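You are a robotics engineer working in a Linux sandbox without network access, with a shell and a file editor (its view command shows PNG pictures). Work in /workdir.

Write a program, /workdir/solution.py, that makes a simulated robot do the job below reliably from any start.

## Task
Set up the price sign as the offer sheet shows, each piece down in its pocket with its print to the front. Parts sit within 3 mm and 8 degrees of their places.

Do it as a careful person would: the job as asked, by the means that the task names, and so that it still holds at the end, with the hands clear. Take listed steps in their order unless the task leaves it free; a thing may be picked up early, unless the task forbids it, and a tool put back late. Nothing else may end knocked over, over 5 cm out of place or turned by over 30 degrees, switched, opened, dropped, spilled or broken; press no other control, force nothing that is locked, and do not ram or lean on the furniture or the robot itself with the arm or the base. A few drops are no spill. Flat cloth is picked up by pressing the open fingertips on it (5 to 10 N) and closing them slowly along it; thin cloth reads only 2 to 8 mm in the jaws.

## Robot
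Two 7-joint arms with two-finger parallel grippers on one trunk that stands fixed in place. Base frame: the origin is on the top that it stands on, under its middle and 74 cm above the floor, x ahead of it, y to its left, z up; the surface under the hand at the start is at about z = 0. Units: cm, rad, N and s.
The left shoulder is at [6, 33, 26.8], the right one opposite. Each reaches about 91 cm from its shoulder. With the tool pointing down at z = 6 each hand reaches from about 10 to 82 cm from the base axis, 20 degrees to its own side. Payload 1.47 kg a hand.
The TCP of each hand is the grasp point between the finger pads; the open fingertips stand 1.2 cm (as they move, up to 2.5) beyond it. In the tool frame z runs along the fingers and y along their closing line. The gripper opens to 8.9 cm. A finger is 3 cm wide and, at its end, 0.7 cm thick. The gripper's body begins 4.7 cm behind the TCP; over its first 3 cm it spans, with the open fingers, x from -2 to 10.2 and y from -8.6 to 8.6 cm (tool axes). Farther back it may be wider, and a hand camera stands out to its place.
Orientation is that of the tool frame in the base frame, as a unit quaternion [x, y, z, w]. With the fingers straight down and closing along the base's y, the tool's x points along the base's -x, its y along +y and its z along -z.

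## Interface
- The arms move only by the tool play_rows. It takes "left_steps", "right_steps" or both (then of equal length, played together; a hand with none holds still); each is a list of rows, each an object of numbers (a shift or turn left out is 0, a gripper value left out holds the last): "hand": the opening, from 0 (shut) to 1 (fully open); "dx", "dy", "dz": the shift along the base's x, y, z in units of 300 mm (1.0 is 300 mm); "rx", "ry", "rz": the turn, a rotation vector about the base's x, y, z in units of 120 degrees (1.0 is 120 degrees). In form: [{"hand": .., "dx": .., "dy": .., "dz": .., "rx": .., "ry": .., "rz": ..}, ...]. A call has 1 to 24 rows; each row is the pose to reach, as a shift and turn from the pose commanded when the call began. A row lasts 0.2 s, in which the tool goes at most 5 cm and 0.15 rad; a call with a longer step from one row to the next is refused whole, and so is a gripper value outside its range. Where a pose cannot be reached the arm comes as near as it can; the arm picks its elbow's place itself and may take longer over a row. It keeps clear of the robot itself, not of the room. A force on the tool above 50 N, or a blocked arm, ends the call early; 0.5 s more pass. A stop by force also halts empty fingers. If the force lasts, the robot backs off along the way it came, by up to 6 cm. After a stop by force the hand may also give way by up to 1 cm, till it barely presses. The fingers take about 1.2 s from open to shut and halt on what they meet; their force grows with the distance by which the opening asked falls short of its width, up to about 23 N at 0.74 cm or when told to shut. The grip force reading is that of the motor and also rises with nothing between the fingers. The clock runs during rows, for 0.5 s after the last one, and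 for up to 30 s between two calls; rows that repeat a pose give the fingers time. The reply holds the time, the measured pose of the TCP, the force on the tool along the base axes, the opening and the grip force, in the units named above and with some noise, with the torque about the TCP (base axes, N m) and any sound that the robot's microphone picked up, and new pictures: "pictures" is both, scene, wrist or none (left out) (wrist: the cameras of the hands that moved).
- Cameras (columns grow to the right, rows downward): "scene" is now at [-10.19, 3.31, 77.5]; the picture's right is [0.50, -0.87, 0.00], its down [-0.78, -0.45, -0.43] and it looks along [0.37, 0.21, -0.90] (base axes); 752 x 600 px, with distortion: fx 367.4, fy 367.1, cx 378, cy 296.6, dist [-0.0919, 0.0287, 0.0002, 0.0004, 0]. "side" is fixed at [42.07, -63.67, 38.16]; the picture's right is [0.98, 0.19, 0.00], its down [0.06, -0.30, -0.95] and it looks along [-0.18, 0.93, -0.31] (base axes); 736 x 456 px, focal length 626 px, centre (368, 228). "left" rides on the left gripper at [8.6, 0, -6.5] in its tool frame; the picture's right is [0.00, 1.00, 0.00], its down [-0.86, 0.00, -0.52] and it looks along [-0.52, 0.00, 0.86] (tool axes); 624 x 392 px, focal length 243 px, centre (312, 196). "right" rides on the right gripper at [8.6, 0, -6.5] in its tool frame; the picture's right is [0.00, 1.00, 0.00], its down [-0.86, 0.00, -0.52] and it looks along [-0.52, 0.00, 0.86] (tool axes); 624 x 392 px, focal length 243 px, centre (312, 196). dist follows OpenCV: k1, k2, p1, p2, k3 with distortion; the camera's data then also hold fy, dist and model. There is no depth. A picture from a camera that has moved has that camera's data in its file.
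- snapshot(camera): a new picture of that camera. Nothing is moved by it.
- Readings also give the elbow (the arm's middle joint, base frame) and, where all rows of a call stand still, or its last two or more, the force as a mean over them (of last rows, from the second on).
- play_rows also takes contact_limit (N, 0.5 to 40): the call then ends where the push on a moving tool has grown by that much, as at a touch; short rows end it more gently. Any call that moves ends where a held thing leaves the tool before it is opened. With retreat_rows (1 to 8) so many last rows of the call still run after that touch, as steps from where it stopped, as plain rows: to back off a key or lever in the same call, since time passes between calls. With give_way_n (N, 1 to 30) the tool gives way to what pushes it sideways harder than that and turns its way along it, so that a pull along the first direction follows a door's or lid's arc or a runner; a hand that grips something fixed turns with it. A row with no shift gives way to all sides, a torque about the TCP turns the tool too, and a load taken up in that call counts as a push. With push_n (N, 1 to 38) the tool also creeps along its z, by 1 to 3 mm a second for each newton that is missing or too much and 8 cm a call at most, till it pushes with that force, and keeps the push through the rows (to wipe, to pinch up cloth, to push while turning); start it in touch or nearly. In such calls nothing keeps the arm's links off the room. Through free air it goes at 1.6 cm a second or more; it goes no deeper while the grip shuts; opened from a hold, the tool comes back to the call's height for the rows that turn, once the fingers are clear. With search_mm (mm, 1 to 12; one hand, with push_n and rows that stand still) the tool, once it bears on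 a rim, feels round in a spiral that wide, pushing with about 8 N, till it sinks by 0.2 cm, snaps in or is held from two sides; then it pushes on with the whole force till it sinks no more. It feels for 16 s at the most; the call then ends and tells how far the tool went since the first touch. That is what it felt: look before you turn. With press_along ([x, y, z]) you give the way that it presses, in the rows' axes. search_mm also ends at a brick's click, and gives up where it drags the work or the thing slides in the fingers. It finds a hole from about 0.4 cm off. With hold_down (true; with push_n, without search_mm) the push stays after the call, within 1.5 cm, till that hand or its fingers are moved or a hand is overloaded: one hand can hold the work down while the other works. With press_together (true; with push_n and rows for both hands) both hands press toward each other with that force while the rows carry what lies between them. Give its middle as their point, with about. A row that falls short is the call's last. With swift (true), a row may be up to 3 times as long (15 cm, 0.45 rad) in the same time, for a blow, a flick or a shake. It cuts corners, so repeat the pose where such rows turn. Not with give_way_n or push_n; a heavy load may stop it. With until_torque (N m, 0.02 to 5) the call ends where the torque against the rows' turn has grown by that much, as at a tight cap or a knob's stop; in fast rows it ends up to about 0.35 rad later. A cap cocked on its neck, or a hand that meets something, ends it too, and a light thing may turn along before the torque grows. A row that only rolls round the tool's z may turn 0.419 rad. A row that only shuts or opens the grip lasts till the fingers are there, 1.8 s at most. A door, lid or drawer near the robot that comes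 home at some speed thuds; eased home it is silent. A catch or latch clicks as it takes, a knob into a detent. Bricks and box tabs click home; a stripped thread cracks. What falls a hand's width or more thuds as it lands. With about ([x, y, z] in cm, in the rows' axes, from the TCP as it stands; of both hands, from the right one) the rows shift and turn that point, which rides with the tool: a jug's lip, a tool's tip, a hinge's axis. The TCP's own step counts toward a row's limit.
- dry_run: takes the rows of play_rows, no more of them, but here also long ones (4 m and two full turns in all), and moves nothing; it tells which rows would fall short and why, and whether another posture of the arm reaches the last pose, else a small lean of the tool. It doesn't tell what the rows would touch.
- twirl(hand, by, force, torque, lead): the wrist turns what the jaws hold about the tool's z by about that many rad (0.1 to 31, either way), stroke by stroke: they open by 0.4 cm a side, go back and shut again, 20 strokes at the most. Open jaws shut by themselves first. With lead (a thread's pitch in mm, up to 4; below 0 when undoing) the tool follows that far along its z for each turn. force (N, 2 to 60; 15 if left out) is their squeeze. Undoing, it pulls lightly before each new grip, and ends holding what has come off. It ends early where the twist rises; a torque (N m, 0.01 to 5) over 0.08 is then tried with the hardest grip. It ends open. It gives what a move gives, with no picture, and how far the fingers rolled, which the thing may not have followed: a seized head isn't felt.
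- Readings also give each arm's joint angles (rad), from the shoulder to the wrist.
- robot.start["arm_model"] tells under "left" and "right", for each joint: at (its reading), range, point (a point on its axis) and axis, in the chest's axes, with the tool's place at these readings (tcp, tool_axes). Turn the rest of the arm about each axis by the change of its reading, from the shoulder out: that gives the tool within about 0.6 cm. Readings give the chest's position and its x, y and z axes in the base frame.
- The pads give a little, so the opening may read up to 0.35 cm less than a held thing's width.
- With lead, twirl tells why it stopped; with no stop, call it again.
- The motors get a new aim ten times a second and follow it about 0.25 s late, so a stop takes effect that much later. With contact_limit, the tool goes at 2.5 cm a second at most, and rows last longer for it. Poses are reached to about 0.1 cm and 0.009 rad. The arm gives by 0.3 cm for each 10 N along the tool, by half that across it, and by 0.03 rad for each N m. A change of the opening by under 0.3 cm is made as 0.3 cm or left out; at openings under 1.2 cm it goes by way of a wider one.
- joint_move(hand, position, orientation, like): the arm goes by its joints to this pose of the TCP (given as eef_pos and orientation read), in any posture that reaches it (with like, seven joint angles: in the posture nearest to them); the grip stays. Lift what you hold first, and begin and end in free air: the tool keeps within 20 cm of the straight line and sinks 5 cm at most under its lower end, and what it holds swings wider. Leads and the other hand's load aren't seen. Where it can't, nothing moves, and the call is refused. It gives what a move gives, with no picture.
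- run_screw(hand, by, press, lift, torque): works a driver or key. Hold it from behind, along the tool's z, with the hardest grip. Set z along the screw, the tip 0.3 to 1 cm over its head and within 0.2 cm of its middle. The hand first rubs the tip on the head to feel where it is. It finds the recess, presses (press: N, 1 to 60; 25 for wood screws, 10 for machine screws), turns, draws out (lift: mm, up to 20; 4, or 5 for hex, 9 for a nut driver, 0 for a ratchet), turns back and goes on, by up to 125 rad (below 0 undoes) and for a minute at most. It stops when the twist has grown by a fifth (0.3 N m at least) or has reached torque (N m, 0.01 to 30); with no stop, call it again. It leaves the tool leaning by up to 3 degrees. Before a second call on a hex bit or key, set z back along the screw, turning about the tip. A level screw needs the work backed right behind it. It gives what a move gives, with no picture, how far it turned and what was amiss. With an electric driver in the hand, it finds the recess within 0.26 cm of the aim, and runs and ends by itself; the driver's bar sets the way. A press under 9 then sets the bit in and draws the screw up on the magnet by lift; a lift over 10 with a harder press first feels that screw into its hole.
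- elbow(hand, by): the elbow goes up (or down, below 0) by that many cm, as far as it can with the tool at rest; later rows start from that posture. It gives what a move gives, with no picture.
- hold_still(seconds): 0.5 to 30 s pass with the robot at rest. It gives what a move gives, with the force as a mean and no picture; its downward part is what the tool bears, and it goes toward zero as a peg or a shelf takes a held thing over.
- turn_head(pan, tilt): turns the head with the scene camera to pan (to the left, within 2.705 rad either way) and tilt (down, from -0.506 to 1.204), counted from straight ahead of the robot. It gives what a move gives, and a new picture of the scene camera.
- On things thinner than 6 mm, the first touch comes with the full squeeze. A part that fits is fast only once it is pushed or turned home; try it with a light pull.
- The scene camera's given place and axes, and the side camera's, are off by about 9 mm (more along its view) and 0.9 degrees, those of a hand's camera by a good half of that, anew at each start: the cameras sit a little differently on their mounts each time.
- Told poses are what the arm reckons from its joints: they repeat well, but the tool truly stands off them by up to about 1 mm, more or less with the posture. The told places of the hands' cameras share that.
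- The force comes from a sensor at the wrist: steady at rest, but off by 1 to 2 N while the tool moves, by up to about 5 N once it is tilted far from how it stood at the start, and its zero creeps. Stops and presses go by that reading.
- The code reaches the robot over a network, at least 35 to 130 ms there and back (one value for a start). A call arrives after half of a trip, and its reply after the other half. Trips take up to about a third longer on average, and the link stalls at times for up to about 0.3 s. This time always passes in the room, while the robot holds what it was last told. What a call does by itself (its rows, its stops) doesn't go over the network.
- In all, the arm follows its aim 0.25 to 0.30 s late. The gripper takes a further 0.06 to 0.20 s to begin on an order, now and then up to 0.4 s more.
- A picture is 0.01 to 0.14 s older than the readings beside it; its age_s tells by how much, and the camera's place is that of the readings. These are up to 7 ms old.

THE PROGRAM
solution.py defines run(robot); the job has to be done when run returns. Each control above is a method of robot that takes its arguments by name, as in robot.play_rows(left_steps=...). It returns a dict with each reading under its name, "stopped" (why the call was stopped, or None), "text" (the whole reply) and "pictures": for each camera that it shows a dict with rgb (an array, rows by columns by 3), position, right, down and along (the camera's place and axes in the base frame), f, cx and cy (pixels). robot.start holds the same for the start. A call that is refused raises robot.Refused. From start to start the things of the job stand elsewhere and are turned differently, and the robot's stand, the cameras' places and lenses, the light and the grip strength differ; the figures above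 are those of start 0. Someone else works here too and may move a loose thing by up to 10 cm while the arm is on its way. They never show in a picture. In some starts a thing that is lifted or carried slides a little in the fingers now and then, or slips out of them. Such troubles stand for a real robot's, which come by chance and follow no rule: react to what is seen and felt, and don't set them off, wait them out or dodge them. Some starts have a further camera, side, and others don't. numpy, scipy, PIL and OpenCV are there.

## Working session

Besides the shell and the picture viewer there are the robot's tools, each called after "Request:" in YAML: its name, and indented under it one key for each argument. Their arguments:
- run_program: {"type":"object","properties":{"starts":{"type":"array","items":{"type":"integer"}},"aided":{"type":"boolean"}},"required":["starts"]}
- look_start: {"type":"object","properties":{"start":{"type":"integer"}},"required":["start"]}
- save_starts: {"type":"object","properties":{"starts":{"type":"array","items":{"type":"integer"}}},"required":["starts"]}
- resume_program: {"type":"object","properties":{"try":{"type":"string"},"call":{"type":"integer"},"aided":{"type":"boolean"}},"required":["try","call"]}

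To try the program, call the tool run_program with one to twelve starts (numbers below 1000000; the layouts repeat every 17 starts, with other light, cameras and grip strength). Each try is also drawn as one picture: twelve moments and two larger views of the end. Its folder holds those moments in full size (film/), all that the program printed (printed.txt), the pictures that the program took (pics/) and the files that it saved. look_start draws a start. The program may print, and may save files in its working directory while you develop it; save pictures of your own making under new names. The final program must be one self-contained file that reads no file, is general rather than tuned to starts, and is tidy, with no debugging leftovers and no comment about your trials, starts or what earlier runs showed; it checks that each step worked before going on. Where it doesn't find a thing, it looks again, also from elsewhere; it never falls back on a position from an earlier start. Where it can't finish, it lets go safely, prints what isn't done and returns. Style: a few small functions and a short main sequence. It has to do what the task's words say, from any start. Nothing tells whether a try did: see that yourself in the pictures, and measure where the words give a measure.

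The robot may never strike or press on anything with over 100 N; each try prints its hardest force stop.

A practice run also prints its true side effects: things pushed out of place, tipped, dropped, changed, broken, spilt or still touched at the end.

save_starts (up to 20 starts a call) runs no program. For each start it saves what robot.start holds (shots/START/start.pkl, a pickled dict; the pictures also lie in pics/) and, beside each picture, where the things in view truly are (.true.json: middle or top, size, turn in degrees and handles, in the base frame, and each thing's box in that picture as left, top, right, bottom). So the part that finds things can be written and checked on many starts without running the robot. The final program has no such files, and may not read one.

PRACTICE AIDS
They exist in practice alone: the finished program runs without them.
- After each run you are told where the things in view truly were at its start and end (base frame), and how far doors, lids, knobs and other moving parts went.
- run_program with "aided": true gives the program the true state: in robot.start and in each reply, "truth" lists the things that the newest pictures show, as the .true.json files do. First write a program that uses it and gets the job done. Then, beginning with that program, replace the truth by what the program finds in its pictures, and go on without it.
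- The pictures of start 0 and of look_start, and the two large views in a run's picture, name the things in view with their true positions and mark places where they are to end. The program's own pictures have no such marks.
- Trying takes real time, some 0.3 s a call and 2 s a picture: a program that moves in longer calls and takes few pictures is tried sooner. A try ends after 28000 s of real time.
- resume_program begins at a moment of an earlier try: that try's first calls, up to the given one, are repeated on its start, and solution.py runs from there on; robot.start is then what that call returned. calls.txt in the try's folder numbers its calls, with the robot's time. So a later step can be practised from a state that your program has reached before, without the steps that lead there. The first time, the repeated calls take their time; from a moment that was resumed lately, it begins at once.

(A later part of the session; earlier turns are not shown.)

View /workdir/tmp/a.png

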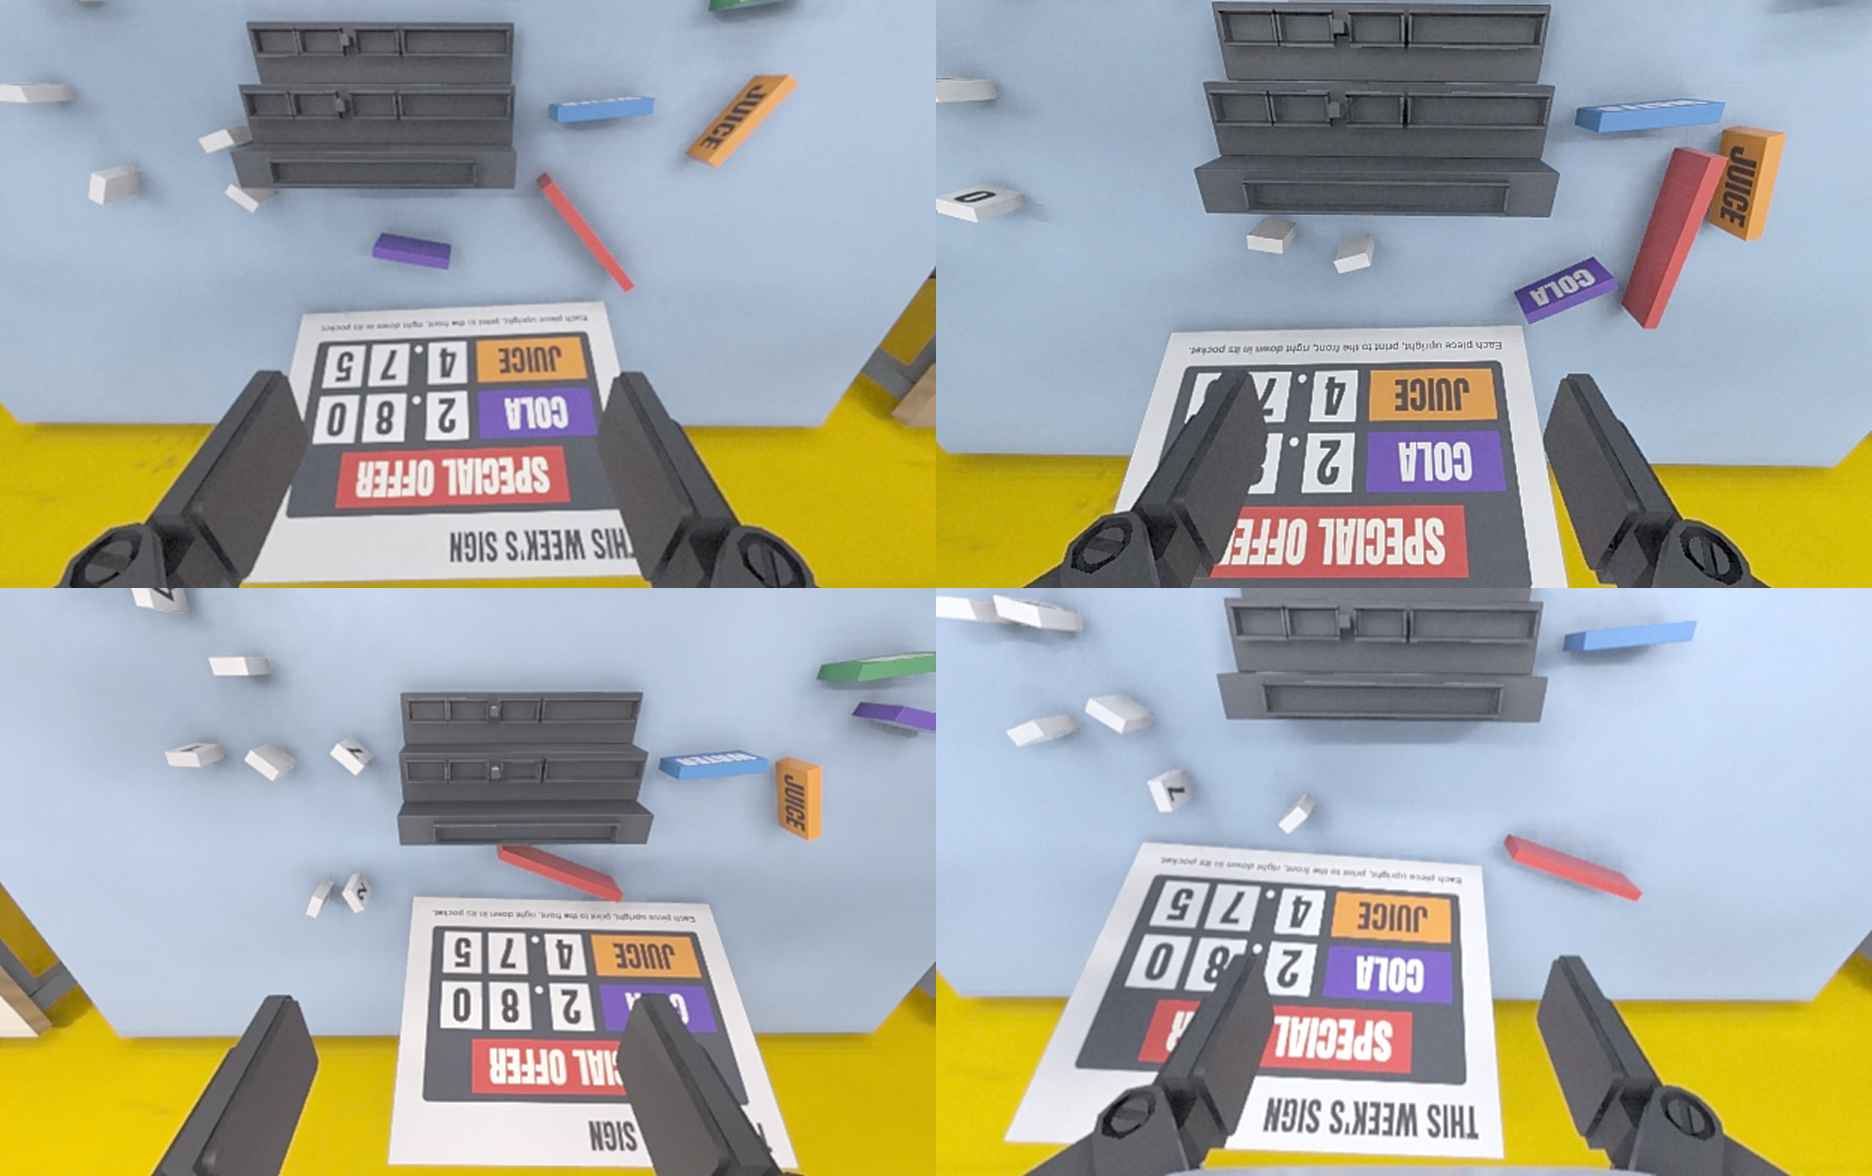

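View /workdir/runs/002_start1/pics/000_scene.png

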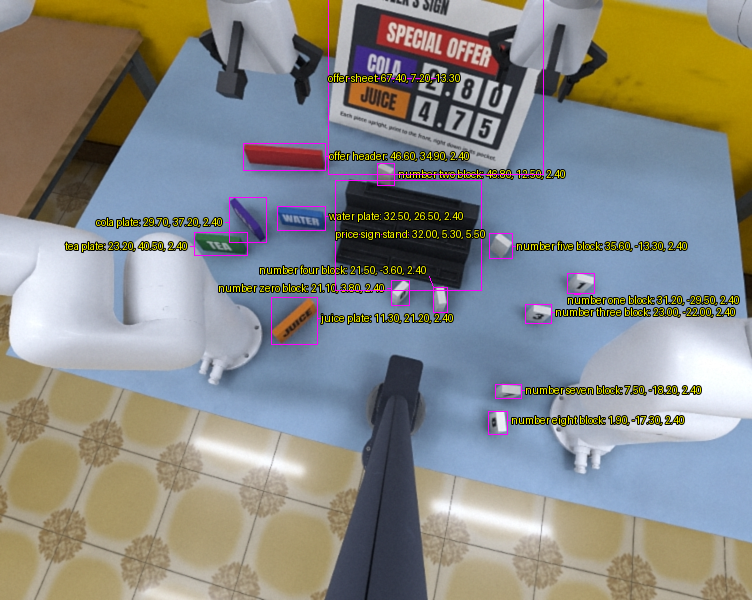

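```bash
cd /workdir
cat > solution.py <<'EOF'
import numpy as np, pickle
from scipy.spatial.transform import Rotation as Rot

def frame(yaw, pitch=0.0):
    # yaw: direction in which the camera looks (0: +x); pitch: lean of tool z toward that direction
    R0 = np.array([[-1,0,0],[0,1,0],[0,0,-1.]])
    return Rot.from_euler('z', yaw).as_matrix() @ Rot.from_euler('y', -pitch).as_matrix() @ R0

class Arm:
    def __init__(s, robot, name):
        s.robot, s.name, s.r = robot, name, robot.start
    def pose(s):
        return np.array(s.r[s.name+'_eef_pos']), Rot.from_quat(s.r[s.name+'_orientation']).as_matrix()
    def go(s, p, R, hand=None, pic=None, **kw):
        p0, R0 = s.pose()
        d = np.array(p)-p0; rv = Rot.from_matrix(R@R0.T).as_rotvec()
        n = int(max(1, np.ceil(np.linalg.norm(d)/4), np.ceil(np.linalg.norm(rv)/0.14)))
        rows=[]
        for i in range(1,n+1):
            a=d*i/n/30; b=rv*i/n/np.radians(120)
            row=dict(dx=a[0],dy=a[1],dz=a[2],rx=b[0],ry=b[1],rz=b[2])
            if hand is not None: row['hand']=hand
            rows.append({k:float(v) for k,v in row.items()})
        if pic: kw['pictures']=pic
        s.r = s.robot.play_rows(**{s.name+'_steps':rows}, **kw)
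        print(s.r['text'][:900] if s.r['stopped'] else (s.name, np.round(p,2), s.r[s.name+'_eef_pos'], s.r[s.name+'_joint angles'], s.r['t']))
        return s.r

def run(robot):
    print([k for k in dir(robot) if not k.startswith('_')])
    T={t['name']:t for t in robot.start['truth']}
    c=np.array(T['price sign stand']['centre']); c[2]=0
    L,R=Arm(robot,'left'),Arm(robot,'right')
    R.go([35,-45,35],frame(0))
    r=L.go(c+[5,0,25],frame(0,-0.5),pic='both')
    print(r['text']); print(r.keys())
    for p,y,pt in [([-4,0,16],0,-0.5),([-4,6,14],0,-0.3),([-4,-6,14],0,-0.3),([-6,0,14],0,0),([-10,0,10],0,0.3),([-6,0,16],0,0),([0,0,16],0,-0.5),([5,0,16],0,-0.5),([0,6,16],-1.57,0),([0,14,13],-1.57,0.3),([0,6,20],-1.57,0)]:
        L.go(c+p,frame(y,pt),pic='wrist')
    print(robot.dry_run(left_steps=[dict(dx=2.0)]))
    r=L.go(c+[0,0,25],frame(0),hand=0.35,pic='both')
    r=L.go(c+[0,0,25],frame(0),hand=0.35,pic='both')
    r=L.go(c+[0,0,25],frame(0),hand=0.16,pic='both')
    r=L.go(c+[0,0,25],frame(0),hand=0.0,pic='both')
    print(r['text'])
    r=robot.snapshot(camera='left'); print(r.keys(), r['text'])
EOF
```

```text
(no output)
```

Request:
run_program:
  starts: [7]
  aided: true

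```text
start 7: the program ran to its end; ended at 29 s after 19 calls; force stops 0; side effects: none; picture: runs/003_start7/film.png
truly, at the start (base frame, cm): offer header middle [43.4, 32.5, 2.4], turned -110.0 degrees; cola plate middle [45.6, 11.1, 2.4], turned 128.0 degrees; number two block middle [19.2, 8.5, 2.4], turned 146.0 degrees; number eight block middle [40.0, -22.1, 2.4], turned 55.0 degrees; number zero block middle [39.1, -37.0, 2.4], turned -147.0 degrees; juice plate middle [17.6, -10.1, 2.4], turned -158.0 degrees; number four block middle [5.1, -17.6, 2.4], turned 155.0 degrees; number seven block middle [47.9, -12.6, 2.4], turned -64.0 degrees; number five block middle [42.6, -13.6, 2.4], turned 34.0 degrees; water plate middle [32.5, 21.5, 2.4], turned -85.0 degrees; price sign stand middle [32.0, 0.3, 5.5], turned -90.0 degrees; number one block middle [31.2, -34.5, 2.4], turned -93.0 degrees; offer sheet middle [63.6, -3.0, 13.3], turned -83.0 degrees; number three block middle [23.0, -27.0, 2.4], turned -90.0 degrees; tea plate middle [23.2, 35.5, 2.4], turned -83.0 degrees
truly, at the end (base frame, cm): offer header middle [43.4, 32.5, 2.4], turned -110.0 degrees; cola plate middle [45.6, 11.1, 2.4], turned 128.0 degrees; number two block middle [19.2, 8.5, 2.4], turned 146.0 degrees; number eight block middle [40.0, -22.1, 2.4], turned 55.0 degrees; number zero block middle [39.1, -37.0, 2.4], turned -147.0 degrees; juice plate middle [17.6, -10.1, 2.4], turned -158.0 degrees; number four block middle [5.1, -17.6, 2.4], turned 155.0 degrees; number seven block middle [47.9, -12.6, 2.4], turned -64.0 degrees; number five block middle [42.6, -13.6, 2.4], turned 34.0 degrees; price sign stand middle [32.0, 0.3, 5.5], turned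 -90.0 degrees; water plate middle [32.5, 21.5, 2.4], turned -85.0 degrees; number one block middle [31.2, -34.5, 2.4], turned -93.0 degrees; offer sheet middle [63.6, -3.0, 13.3], turned -83.0 degrees; number three block middle [23.0, -27.0, 2.4], turned -90.0 degrees; tea plate middle [23.2, 35.5, 2.4], turned -83.0 degrees
[3.2, 1.4, 4.8], 'yaw': 155.0, 'tilt': 0, 'foot_top_z': [0.0, 4.8]}, {'name': 'number seven block', 'centre': [47.9, -12.6, 2.4], 'size': [3.2, 1.4, 4.8], 'yaw': -64.0, 'tilt': 0, 'foot_top_z': [0.0, 4.8]}, {'name': 'number five block', 'centre': [42.6, -13.6, 2.4], 'size': [3.2, 1.4, 4.8], 'yaw': 34.0, 'tilt': 0, 'foot_top_z': [0.0, 4.8]}, {'name': 'price sign stand', 'centre': [32.0, 0.3, 5.5], 'size': [25.0, 13.2, 11.0], 'yaw': -90.0, 'tilt': 0, 'foot_top_z': [0.0, 11.0]}, {'name': 'water plate', 'centre': [32.5, 21.5, 2.4], 'size': [9.0, 1.4, 4.8], 'yaw': -85.0, 'tilt': 0, 'foot_top_z': [0.0, 4.8]}, {'name': 'offer sheet', 'centre': [63.6, -3.0, 13.3], 'size': [42.0, 19.3, 26.5], 'yaw': -83.0, 'tilt': 0, 'foot_top_z': [0.0, 26.5]}, {'name': 'number one block', 'centre': [31.2, -34.5, 2.4], 'size': [3.2, 1.4, 4.8], 'yaw': -93.0, 'tilt': 0, 'foot_top_z': [0.0, 4.8]}, {'name': 'tea plate', 'centre': [23.2, 35.5, 2.4], 'size': [9.0, 1.4, 4.8], 'yaw': -83.0, 'tilt': 0, 'foot_top_z': [0.0, 4.8]}, {'name': 'number three block', 'centre': [23.0, -27.0, 2.4], 'size': [3.2, 1.4, 4.8], 'yaw': -90.0, 'tilt': 0, 'foot_top_z': [0.0, 4.8]}], 'pictures': {}}
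('left', array([32. ,  0.3, 25. ]), [31.98, 0.36, 24.97], [-0.445, 1.288, 2.053, 2.07, -1.077, 1.834, -1.384], 25.4)
('left', array([32. ,  0.3, 25. ]), [31.99, 0.26, 25.08], [-0.449, 1.292, 2.056, 2.073, -1.079, 1.827, -1.377], 26.2)
('left', array([32. ,  0.3, 25. ]), [31.99, 0.28, 24.94], [-0.443, 1.288, 2.051, 2.068, -1.079, 1.833, -1.386], 27.6)
('left', array([32. ,  0.3, 25. ]), [31.99, 0.32, 25.04], [-0.445, 1.285, 2.053, 2.068, -1.075, 1.833, -1.379], 29.0)
t: 29.0
left_eef_pos: [31.99, 0.32, 25.04]
left_orientation: [-0.002, 1.0, 0.001, 0.001]
left_force: [-0.1, 0.0, -0.2]
left_ft_torque: [0.0, -0.01, -0.01]
left_grip_width: 0.0
left_finger_force: 20.2
left_joint angles: [-0.445, 1.285, 2.053, 2.068, -1.075, 1.833, -1.379]
left_elbow: [32.79, 40.61, 37.39]
right_eef_pos: [34.98, -45.05, 34.97]
right_orientation: [0.0, 1.0, 0.0, 0.0]
right_force: [0.2, -0.3, 0.2]
right_ft_torque: [0.04, 0.03, 0.0]
right_grip_width: 8.87
right_finger_force: 0.1
right_joint angles: [1.002, -1.028, -0.757, 2.136, -0.653, 1.822, -2.784]
right_elbow: [-3.4, -54.4, 45.2]
left joints allow a turn about the tool's z of: [1.745, -5.061]
chest position: [0.01, 0.0, 26.79]
chest axes: [[1.0, 0.0, 0.0], [0.0, 1.0, 0.0], [0.0, 0.0, 1.0]]
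head pan, tilt: [0.075, 1.168]
dict_keys(['stopped', 'text', 'taken', 'truth', 'pictures']) taken
```

```bash
cd /workdir; ls runs/003_start7 runs/003_start7/pics | tr '\n' ' '; cut -c1-400 runs/003_start7/printed.txt | head -70; cat runs/003_start7/calls.txt | cut -c1-200; cat > mont.py <<'EOF'
import sys,cv2,numpy as np
def mont(files,out='tmp/a.png',cols=3,scale=1.0,gamma=1.0,crop=None):
    ims=[]
    for f in files:
        im=cv2.imread(f) if isinstance(f,str) else f
        if crop: im=im[crop[1]:crop[3],crop[0]:crop[2]]
        if gamma!=1: im=(255*(im/255.)**gamma).astype(np.uint8)
        im=cv2.resize(im,None,fx=scale,fy=scale,interpolation=cv2.INTER_CUBIC if scale>1 else cv2.INTER_AREA)
        if isinstance(f,str): cv2.putText(im,f.split('/')[-1][:-4],(3,14),0,0.5,(0,255,255),1)
        ims.append(im)
    h=max(i.shape[0] for i in ims); w=max(i.shape[1] for i in ims)
    ims=[cv2.copyMakeBorder(i,0,h-i.shape[0],0,w-i.shape[1],cv2.BORDER_CONSTANT) for i in ims]
    while len(ims)%cols: ims.append(ims[0]*0)
    cv2.imwrite(out,np.vstack([np.hstack(ims[i:i+cols]) for i in range(0,len(ims),cols)]))
if __name__=='__main__':
    mont(sys.argv[4:],cols=int(sys.argv[1]),scale=float(sys.argv[2]),gamma=float(sys.argv[3]))
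EOF
python3 mont.py 3 1 0.7 $(ls runs/003_start7/pics/*left.png | sed -n '2,13p')
```

```text
runs/003_start7: calls.txt film film.png pics printed.txt solution.py  runs/003_start7/pics: 000_left.json 000_left.png 000_right.json 000_right.png 000_scene.json 000_scene.png 000_side.json 000_side.png 002_left.json 002_left.png 002_scene.json 002_scene.png 003_left.json 003_left.png 004_left.json 004_left.png 005_left.json 005_left.png 007_left.json 007_left.png 008_left.json 008_left.png 009_left.json 009_left.png 010_left.json 010_left.png 012_left.json 012_left.png 013_left.json 013_left.png 014_left.json 014_left.png 016_left.json 016_left.png 018_left.json 018_left.png 018_scene.json 018_scene.png 019_left.json 019_left.png 019_scene.json 019_scene.png 020_left.json 020_left.png 020_scene.json 020_scene.png 021_left.json 021_left.png 021_scene.json 021_scene.png 022_left.json 022_left.png ['Refused', 'start']
('right', array([ 35, -45,  35]), [34.94, -45.05, 35.0], [1.0, -1.03, -0.756, 2.136, -0.653, 1.822, -2.782], 1.8)
('left', array([37. ,  0.3, 25. ]), [36.99, 0.28, 24.99], [0.883, 0.248, -0.262, 1.674, 0.339, 1.646, -2.574], 4.2)
t: 4.2
left_eef_pos: [36.99, 0.28, 24.99]
left_orientation: [0.0, 0.969, 0.002, -0.245]
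left_force: [0.2, 0.2, -0.4]
left_ft_torque: [-0.02, 0.06, 0.01]
left_grip_width: 8.87
left_finger_force: 0.1
left_joint angles: [0.883, 0.248, -0.262, 1.674, 0.339, 1.646, -2.574]
left_elbow: [14.7, 24.52, 54.0]
right_eef_pos: [34.96, -45.04, 34.99]
right_orientation: [0.0, 1.0, 0.0, 0.0]
right_force: [0.1, -0.2, 0.2]
right_ft_torque: [0.04, 0.0, 0.0]
right_grip_width: 8.87
right_finger_force: 0.0
right_joint angles: [1.002, -1.028, -0.757, 2.136, -0.653, 1.822, -2.782]
right_elbow: [-3.4, -54.4, 45.2]
left joints allow a turn about the tool's z of: [0.524, -6.283]
chest position: [0.01, 0.0, 26.79]
chest axes: [[1.0, 0.0, 0.0], [0.0, 1.0, 0.0], [0.0, 0.0, 1.0]]
head pan, tilt: [0.075, 1.168]
dict_keys(['stopped', 'text', 't', 'left_eef_pos', 'left_orientation', 'left_force', 'left_ft_torque', 'left_grip_width', 'left_finger_force', 'left_joint angles', 'left_elbow', 'right_eef_pos', 'right_orientation', 'right_force', 'right_ft_torque', 'right_grip_width', 'right_finger_force', 'right_joint angles', 'right_elbow', "left joints allow a turn about the tool's z of", 'chest position', 'ch
('left', array([28. ,  0.3, 16. ]), [28.06, 0.33, 16.08], [0.956, 0.106, -0.182, 2.121, 0.38, 1.312, -2.543], 6.5)
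('left', array([28. ,  6.3, 14. ]), [28.0, 6.22, 14.05], [0.942, -0.127, -0.178, 2.428, 0.211, 1.061, -2.498], 7.5)
('left', array([28. , -5.7, 14. ]), [27.95, -5.63, 13.91], [1.014, 0.157, -0.072, 2.103, 0.284, 1.08, -2.36], 9.5)
('left', array([26. ,  0.3, 14. ]), [26.03, 0.33, 13.97], [1.129, -0.159, -0.108, 2.487, -0.019, 0.815, -2.105], 11.0)
('left', array([22. ,  0.3, 10. ]), [21.99, 0.32, 10.08], [1.107, -0.178, 0.117, 2.676, -0.48, 0.595, -1.529], 12.3)
('left', array([26. ,  0.3, 16. ]), [25.92, 0.22, 15.87], [1.126, -0.194, -0.099, 2.461, -0.026, 0.876, -2.096], 14.4)
('left', array([32. ,  0.3, 16. ]), [32.0, 0.3, 16.03], [0.983, 0.201, -0.276, 2.002, 0.379, 1.361, -2.599], 15.8)
('left', array([37. ,  0.3, 16. ]), [37.06, 0.29, 16.09], [0.911, 0.326, -0.286, 1.829, 0.379, 1.433, -2.656], 16.9)
('left', array([32. ,  6.3, 16. ]), [31.97, 6.37, 16.0], [-0.799, 1.22, 1.909, 2.396, -1.093, 1.525, -3.056], 20.2)
('left', array([32. , 14.3, 13. ]), [31.89, 11.37, 14.08], [-0.866, 2.056, 2.046, 2.597, -1.457, 2.037, -3.06], 21.3)
('left', array([32. ,  6.3, 20. ]), [32.04, 6.24, 19.97], [-0.536, 1.635, 2.115, 2.285, -1.243, 2.025, -2.904], 22.3)
{'stopped': None, 'text': 'left hand would fall short: row 1 (row 1: joint 7 at its end (1 is at the shoulder); short by 52.3 cm and 0.0 rad; no clear posture reaches the last pose from here)', 'left hand would fall short': 'row 1 (row 1: joint 7 at its end (1 is at the shoulder); short by 52.3 cm and 0.0 rad; no clear posture reaches the last pose from here)', 'truth': [{'name': 'offer header', '
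('left', array([32. ,  0.3, 25. ]), [31.98, 0.36, 24.97], [-0.445, 1.288, 2.053, 2.07, -1.077, 1.834, -1.384], 25.4)
('left', array([32. ,  0.3, 25. ]), [31.99, 0.26, 25.08], [-0.449, 1.292, 2.056, 2.073, -1.079, 1.827, -1.377], 26.2)
('left', array([32. ,  0.3, 25. ]), [31.99, 0.28, 24.94], [-0.443, 1.288, 2.051, 2.068, -1.079, 1.833, -1.386], 27.6)
('left', array([32. ,  0.3, 25. ]), [31.99, 0.32, 25.04], [-0.445, 1.285, 2.053, 2.068, -1.075, 1.833, -1.379], 29.0)
t: 29.0
left_eef_pos: [31.99, 0.32, 25.04]
left_orientation: [-0.002, 1.0, 0.001, 0.001]
left_force: [-0.1, 0.0, -0.2]
left_ft_torque: [0.0, -0.01, -0.01]
left_grip_width: 0.0
left_finger_force: 20.2
left_joint angles: [-0.445, 1.285, 2.053, 2.068, -1.075, 1.833, -1.379]
left_elbow: [32.79, 40.61, 37.39]
right_eef_pos: [34.98, -45.05, 34.97]
right_orientation: [0.0, 1.0, 0.0, 0.0]
right_force: [0.2, -0.3, 0.2]
right_ft_torque: [0.04, 0.03, 0.0]
right_grip_width: 8.87
right_finger_force: 0.1
right_joint angles: [1.002, -1.028, -0.757, 2.136, -0.653, 1.822, -2.784]
right_elbow: [-3.4, -54.4, 45.2]
left joints allow a turn about the tool's z of: [1.745, -5.061]
chest position: [0.01, 0.0, 26.79]
chest axes: [[1.0, 0.0, 0.0], [0.0, 1.0, 0.0], [0.0, 0.0, 1.0]]
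head pan, tilt: [0.075, 1.168]
dict_keys(['stopped', 'text', 'taken', 'truth', 'pictures']) taken
1 1.8 s play_rows
2 4.2 s play_rows
3 6.5 s play_rows
4 7.5 s play_rows
5 9.5 s play_rows
6 11.0 s play_rows
7 12.3 s play_rows
8 14.4 s play_rows
9 15.8 s play_rows
10 16.9 s play_rows
11 20.2 s play_rows
12 21.3 s play_rows
13 22.3 s play_rows
14 22.4 s dry_run
15 25.4 s play_rows
16 26.2 s play_rows
17 27.6 s play_rows
18 29.0 s play_rows
19 29.1 s snapshot
```

View /workdir/tmp/a.png

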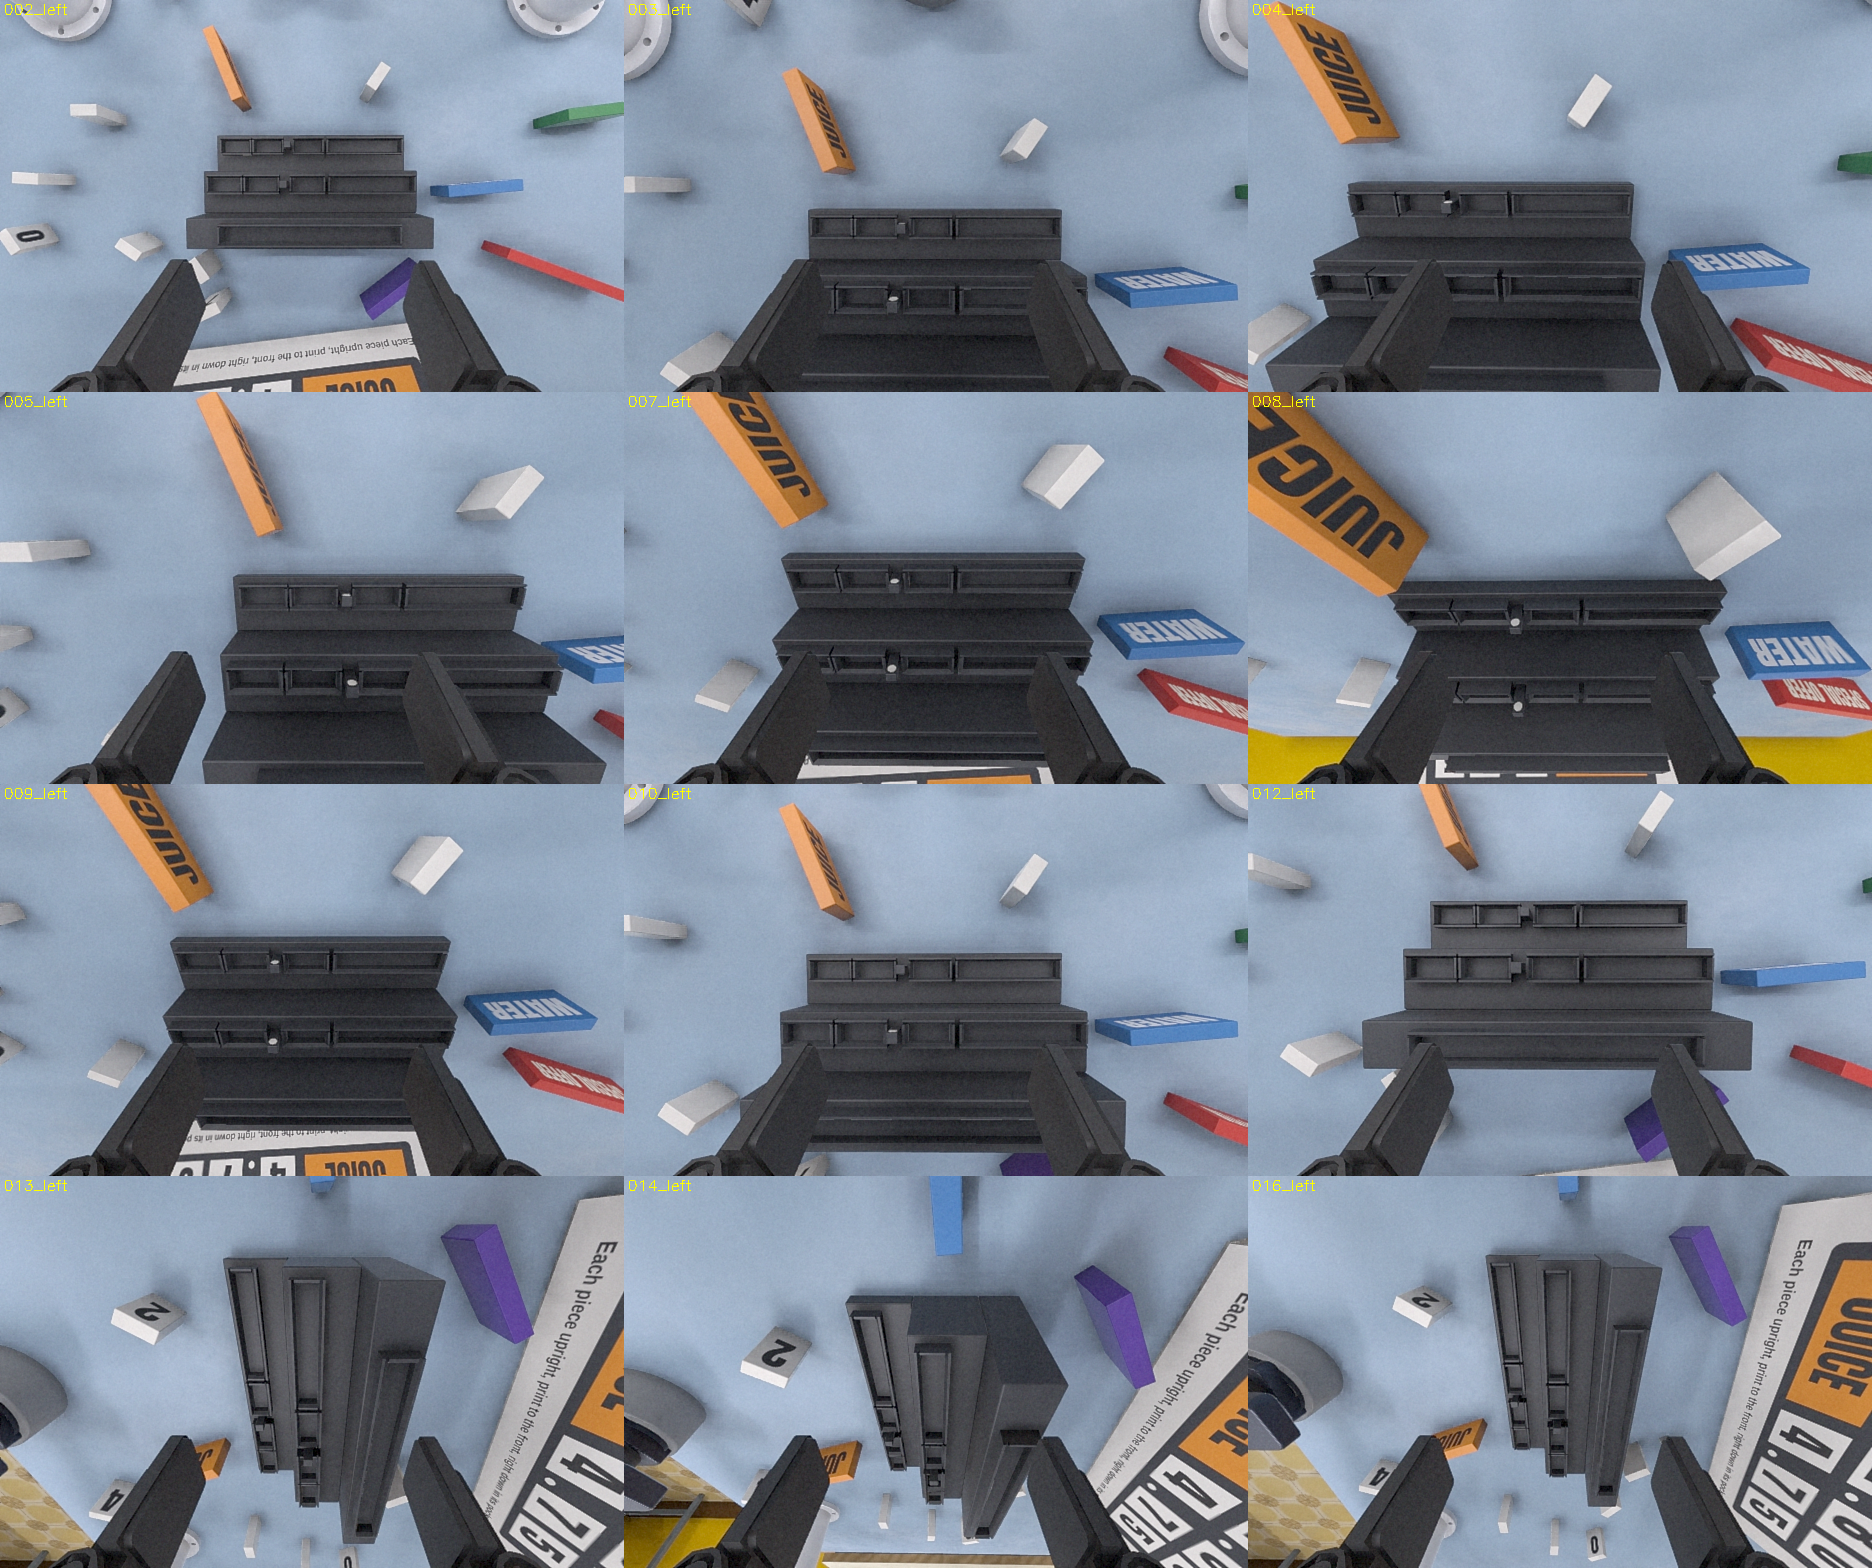

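```bash
cd /workdir; python3 -c "
from mont import mont
import cv2,numpy as np
d='runs/003_start7/pics/'
def c(f,b,s):
    im=cv2.imread(d+f+'_left.png')[b[1]:b[3],b[0]:b[2]].astype(np.float32)
    im=cv2.fastNlMeansDenoising(cv2.cvtColor(im.astype(np.uint8),cv2.COLOR_BGR2GRAY),h=4)
    im=np.clip((im.astype(float)-10)*3.0,0,255).astype(np.uint8)
    return cv2.resize(im,None,fx=s,fy=s,interpolation=cv2.INTER_CUBIC)
a=c('014',(210,110,460,370),3.8); b=c('013',(210,70,460,330),3.8)
e=c('005',(210,170,590,320),5)
cv2.imwrite('tmp/a.png',np.vstack([np.hstack([a,b]),e]))
"
```

```text
(no output)
```

View /workdir/tmp/a.png

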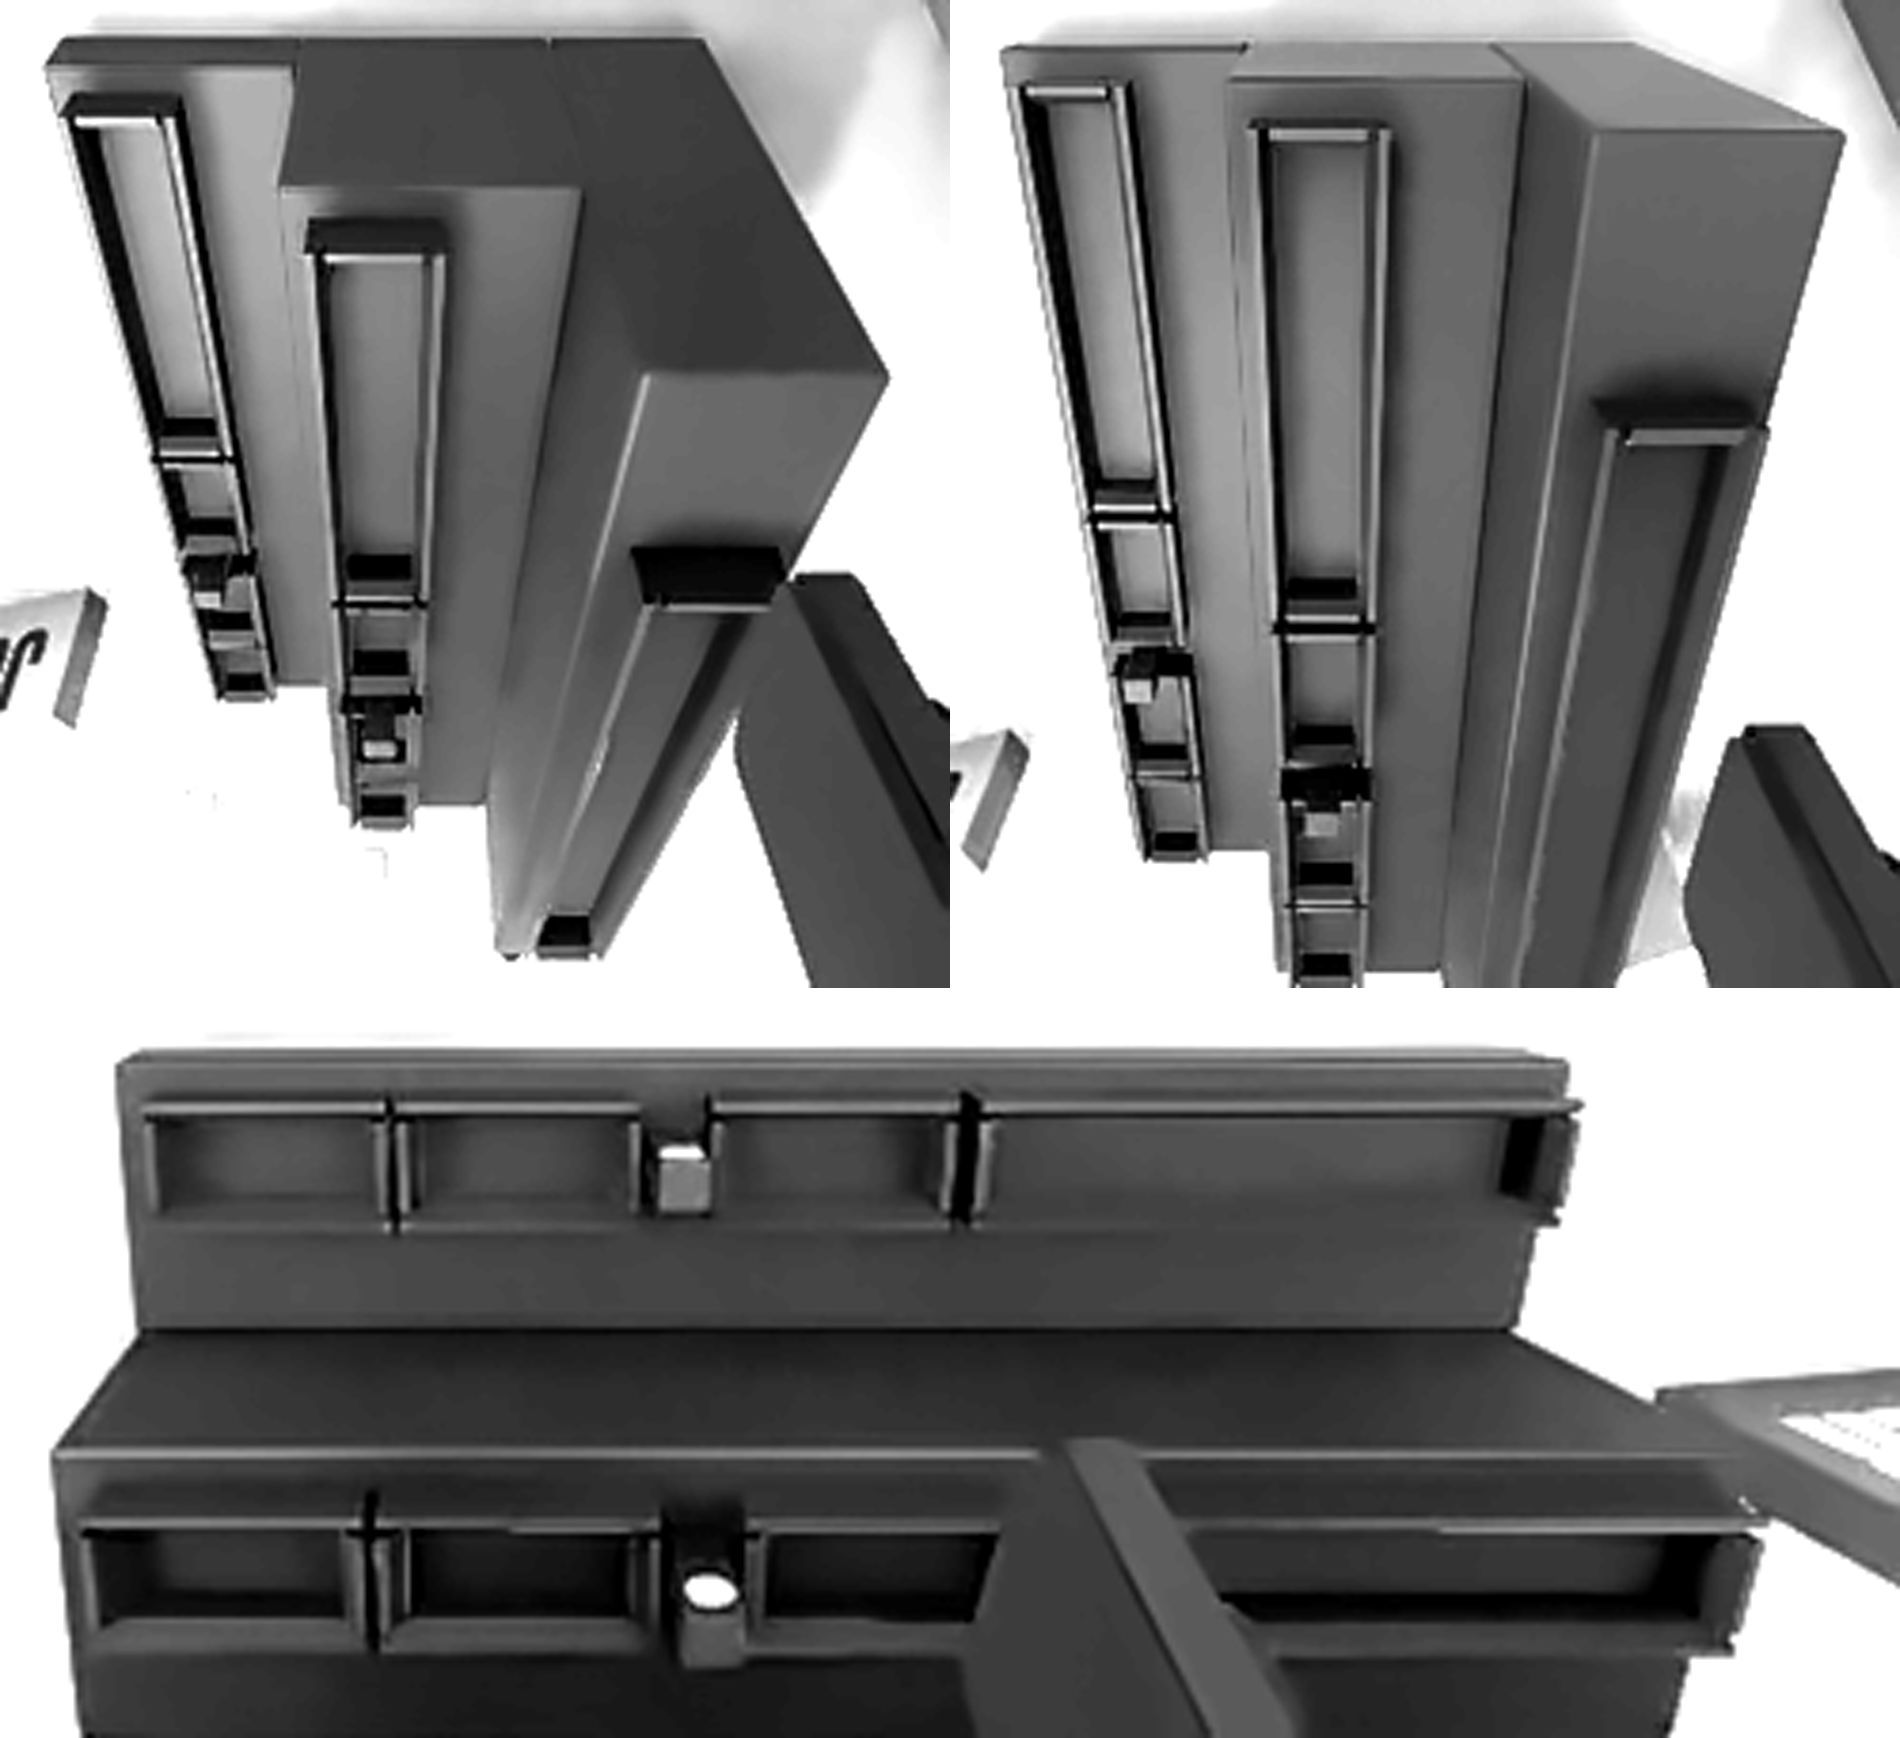

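```bash
cd /workdir; cat > geo.py <<'EOF'
import json,cv2,numpy as np
from scipy.spatial.transform import Rotation as Rot
from scipy.optimize import least_squares
from scipy.ndimage import map_coordinates
def load(f):
    j=json.load(open(f+'.json')); j['rgb']=cv2.imread(f+'.png')[:,:,::-1]; return j
def cam(j,c):
    R=np.array([j['right'],j['down'],j['along']]).T
    u,s,vt=np.linalg.svd(R); R=u@vt
    return np.array(j['position'])+R@c[:3], R@Rot.from_rotvec(c[3:6]).as_matrix(), j['f']*(1+c[6])
def proj(j,c,P):
    p,R,f=cam(j,c); q=(P-p)@R
    return q[...,:2]/q[...,2:]*f+[j['cx']+c[7],j['cy']+c[8]]
EOF
python3 -c "
from geo import *
d='runs/003_start7/pics/'
# hand-picked corners, zoomed montage coords
def px(b,s,ox,oy,x,y): return [b[0]+(x-ox+.5)/s-.5,b[1]+(y-oy+.5)/s-.5]
A=lambda x,y:px((210,110),3.8,0,0,x,y); B=lambda x,y:px((210,70),3.8,950,0,x,y); E=lambda x,y:px((210,170),5,0,988,x,y)
j14=load(d+'014_left');j13=load(d+'013_left');j5=load(d+'005_left')
# params: x0..x3,h1..h3,yl,yr
obs=[(j14,A(66,37),(0,7,None)),(j14,A(45,66),(0,7,4)),(j14,A(294,66),(1,7,4)),(j14,A(280,186),(1,7,5)),(j14,A(581,187),(2,7,5)),(j14,A(644,373),(2,7,6)),(j14,A(890,377),(3,7,6)),(j14,A(704,39),(3,7,None)),
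(j13,B(1001,50),(0,7,4)),(j13,B(1228,79),(1,7,5)),(j13,B(1525,77),(2,7,5)),(j13,B(1594,130),(2,7,6)),(j13,B(1846,131),(3,7,6)),(j13,B(1635,43),(3,7,None)),(j13,B(1440,970),(2,8,5)),(j13,B(1270,850),(1,8,4)),
(j5,E(116,1065),(0,8,4)),(j5,E(1568,1060),(0,7,4)),(j5,E(140,1329),(1,8,4)),(j5,E(1512,1329),(1,7,4)),(j5,E(52,1452),(1,8,5)),(j5,E(138,1050),(0,8,None)),(j5,E(1525,1049),(0,7,None))]
def res(v):
    g=v[:9]; c=np.r_[v[9:],0,0,0]
    r=[proj(j,c,np.array([g[k[0]],g[k[1]],0 if k[2] is None else g[k[2]]]))-p for j,p,k in obs]
    return np.r_[np.ravel(r),v[9:12]/.5*.3,v[12:]/.01*.3]
o=least_squares(res,np.r_[25.4,30,35,38.6,1,5.5,10,12.8,-12.2,np.zeros(6)])
print(o.x.round(3),np.round(o.fun,1))
"
```

```text
[ 2.5738e+01  3.0429e+01  3.5165e+01  3.8188e+01  1.0530e+00  5.1120e+00
  9.2180e+00  1.2016e+01 -1.1783e+01  2.8400e-01 -1.5100e-01  2.0340e+00
  5.0000e-03  0.0000e+00  1.0000e-03] [-1.2  0.7  0.4 -0.5  1.1 -0.2 -0.3 -0.3  1.5 -0.2 -0.8  0.2  0.4 -0.6
 -1.1  1.   0.1 -1.1 -1.2 -0.4  1.   0.7 -0.7  0.1  0.6  0.3 -0.7  0.2
 -1.1  0.1  2.4 -0.2  0.3 -0.2  0.5  0.2 -0.2  0.4  0.6 -0.3  0.2 -0.7
 -0.3  0.5 -1.2  0.1  0.2 -0.1  1.2  0.1  0.   0. ]
```

```bash
cd /workdir; cat runs/003_start7/pics/0{05,13,14}_left.json; echo; cat > t1.py <<'EOF'
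from geo import *
d='runs/003_start7/pics/'
def px(b,s,ox,oy,x,y): return [b[0]+(x-ox+.5)/s-.5,b[1]+(y-oy+.5)/s-.5]
A=lambda x,y:px((210,110),3.8,0,0,x,y); B=lambda x,y:px((210,70),3.8,950,0,x,y); E=lambda x,y:px((210,170),5,0,988,x,y)
j14=load(d+'014_left');j13=load(d+'013_left');j5=load(d+'005_left')
obs=[(j14,A(66,37),(0,7,None)),(j14,A(45,66),(0,7,4)),(j14,A(294,66),(1,7,4)),(j14,A(280,186),(1,7,5)),(j14,A(581,187),(2,7,5)),(j14,A(644,373),(2,7,6)),(j14,A(890,377),(3,7,6)),(j14,A(704,39),(3,7,None)),
(j13,B(1001,50),(0,7,4)),(j13,B(1228,79),(1,7,5)),(j13,B(1525,77),(2,7,5)),(j13,B(1594,130),(2,7,6)),(j13,B(1846,131),(3,7,6)),(j13,B(1635,43),(3,7,None)),(j13,B(1440,970),(2,8,5)),(j13,B(1270,850),(1,8,4)),
(j5,E(116,1065),(0,8,4)),(j5,E(1568,1060),(0,7,4)),(j5,E(140,1329),(1,8,4)),(j5,E(1512,1329),(1,7,4)),(j5,E(52,1452),(1,8,5)),(j5,E(138,1050),(0,8,None)),(j5,E(1525,1049),(0,7,None))]
def res(v):
    g=v[:9]; c=np.r_[v[9:15],v[15],0,0]
    r=[proj(j,c,np.array([g[k[0]],g[k[1]],v[16] if k[2] is None else g[k[2]]]))-p for j,p,k in obs]
    return np.r_[np.ravel(r),v[9:12]/.5*.3,v[12:15]/.01*.3]
o=least_squares(res,np.r_[25.4,30,35,38.6,1,5.5,10,12.8,-12.2,np.zeros(8)])
np.set_printoptions(suppress=True)
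print(o.x.round(3),np.round(o.fun,1))
EOF
python3 t1.py
```

```text
{"position": [21.58, -5.65, 22.58], "right": [0.0004, 1.0, 0.0015], "down": [0.9703, -0.0008, 0.242], "along": [0.242, 0.0015, -0.9703], "f": 242.8, "cx": 312.0, "cy": 196.0, "age_s": 0.111}{"position": [31.87, 15.01, 22.4], "right": [1.0, 0.0074, 0.0019], "down": [0.0054, -0.8534, 0.5212], "along": [0.0055, -0.5212, -0.8534], "f": 242.8, "cx": 312.0, "cy": 196.0, "age_s": 0.104}{"position": [31.81, 21.06, 18.77], "right": [1.0, 0.0056, -0.0019], "down": [0.0054, -0.7432, 0.669], "along": [0.0023, -0.669, -0.7432], "f": 242.8, "cx": 312.0, "cy": 196.0, "age_s": 0.107}
[ 25.919  30.522  35.214  38.215   1.08    5.082   9.194  11.715 -11.547
   0.329   0.099   2.07    0.009   0.002   0.002   0.022   0.048] [-1.1  0.8  0.6 -0.4  1.  -0.1 -0.3 -0.4  1.5 -0.3 -0.8  0.3  0.1 -0.5
 -0.8  1.1  0.1 -1.5 -1.2 -0.6  0.9  0.5 -0.7  0.4  0.5  0.5 -0.3 -0.1
 -0.7  0.4  1.9  0.1  0.3 -0.2  0.2  0.  -0.3  0.7  0.7 -0.2  0.4 -0.6
 -0.3  0.4 -1.3 -0.1  0.2  0.1  1.2  0.3  0.1  0.1]
```

```bash
cd /workdir; cat >> geo.py <<'EOF'
CORN=np.array([[x,y,z] for x in(-1,1) for y in(-1,1) for z in(-1,1)])/2
EDG=[(a,b) for a in range(8) for b in range(a) if bin(a^b).count('1')==1]
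def drawbox(im,j,c,cen,size,yaw,s,col=(0,0,255)):
    P=Rot.from_euler('z',yaw,degrees=True).apply(CORN*size)+cen
    if ((P-j['position'])@j['along']).min()<1: return
    q=(proj(j,c,P)+.5)*s-.5
    for a,b in EDG: cv2.line(im,tuple((q[a]*16).astype(int)),tuple((q[b]*16).astype(int)),col,1,cv2.LINE_AA,4)
EOF
cat > t1.py <<'EOF'
from geo import *
from mont import mont
T=json.load(open('shots/7/pics/000_scene.true.json'))['things']
ims=[]
for n in ['002','005','013','016']:
    j=load(f'runs/003_start7/pics/{n}_left'); s=1.5
    im=cv2.resize(j['rgb'][:,:,::-1],None,fx=s,fy=s,interpolation=cv2.INTER_CUBIC)
    for t in T:
        if 'sheet' not in t['name']: drawbox(im,j,np.zeros(9),t['centre'],t['size'],t['yaw'],s)
    ims.append(im)
mont(ims,cols=2,gamma=.8)
EOF
python3 t1.py
```

```text
(no output)
```

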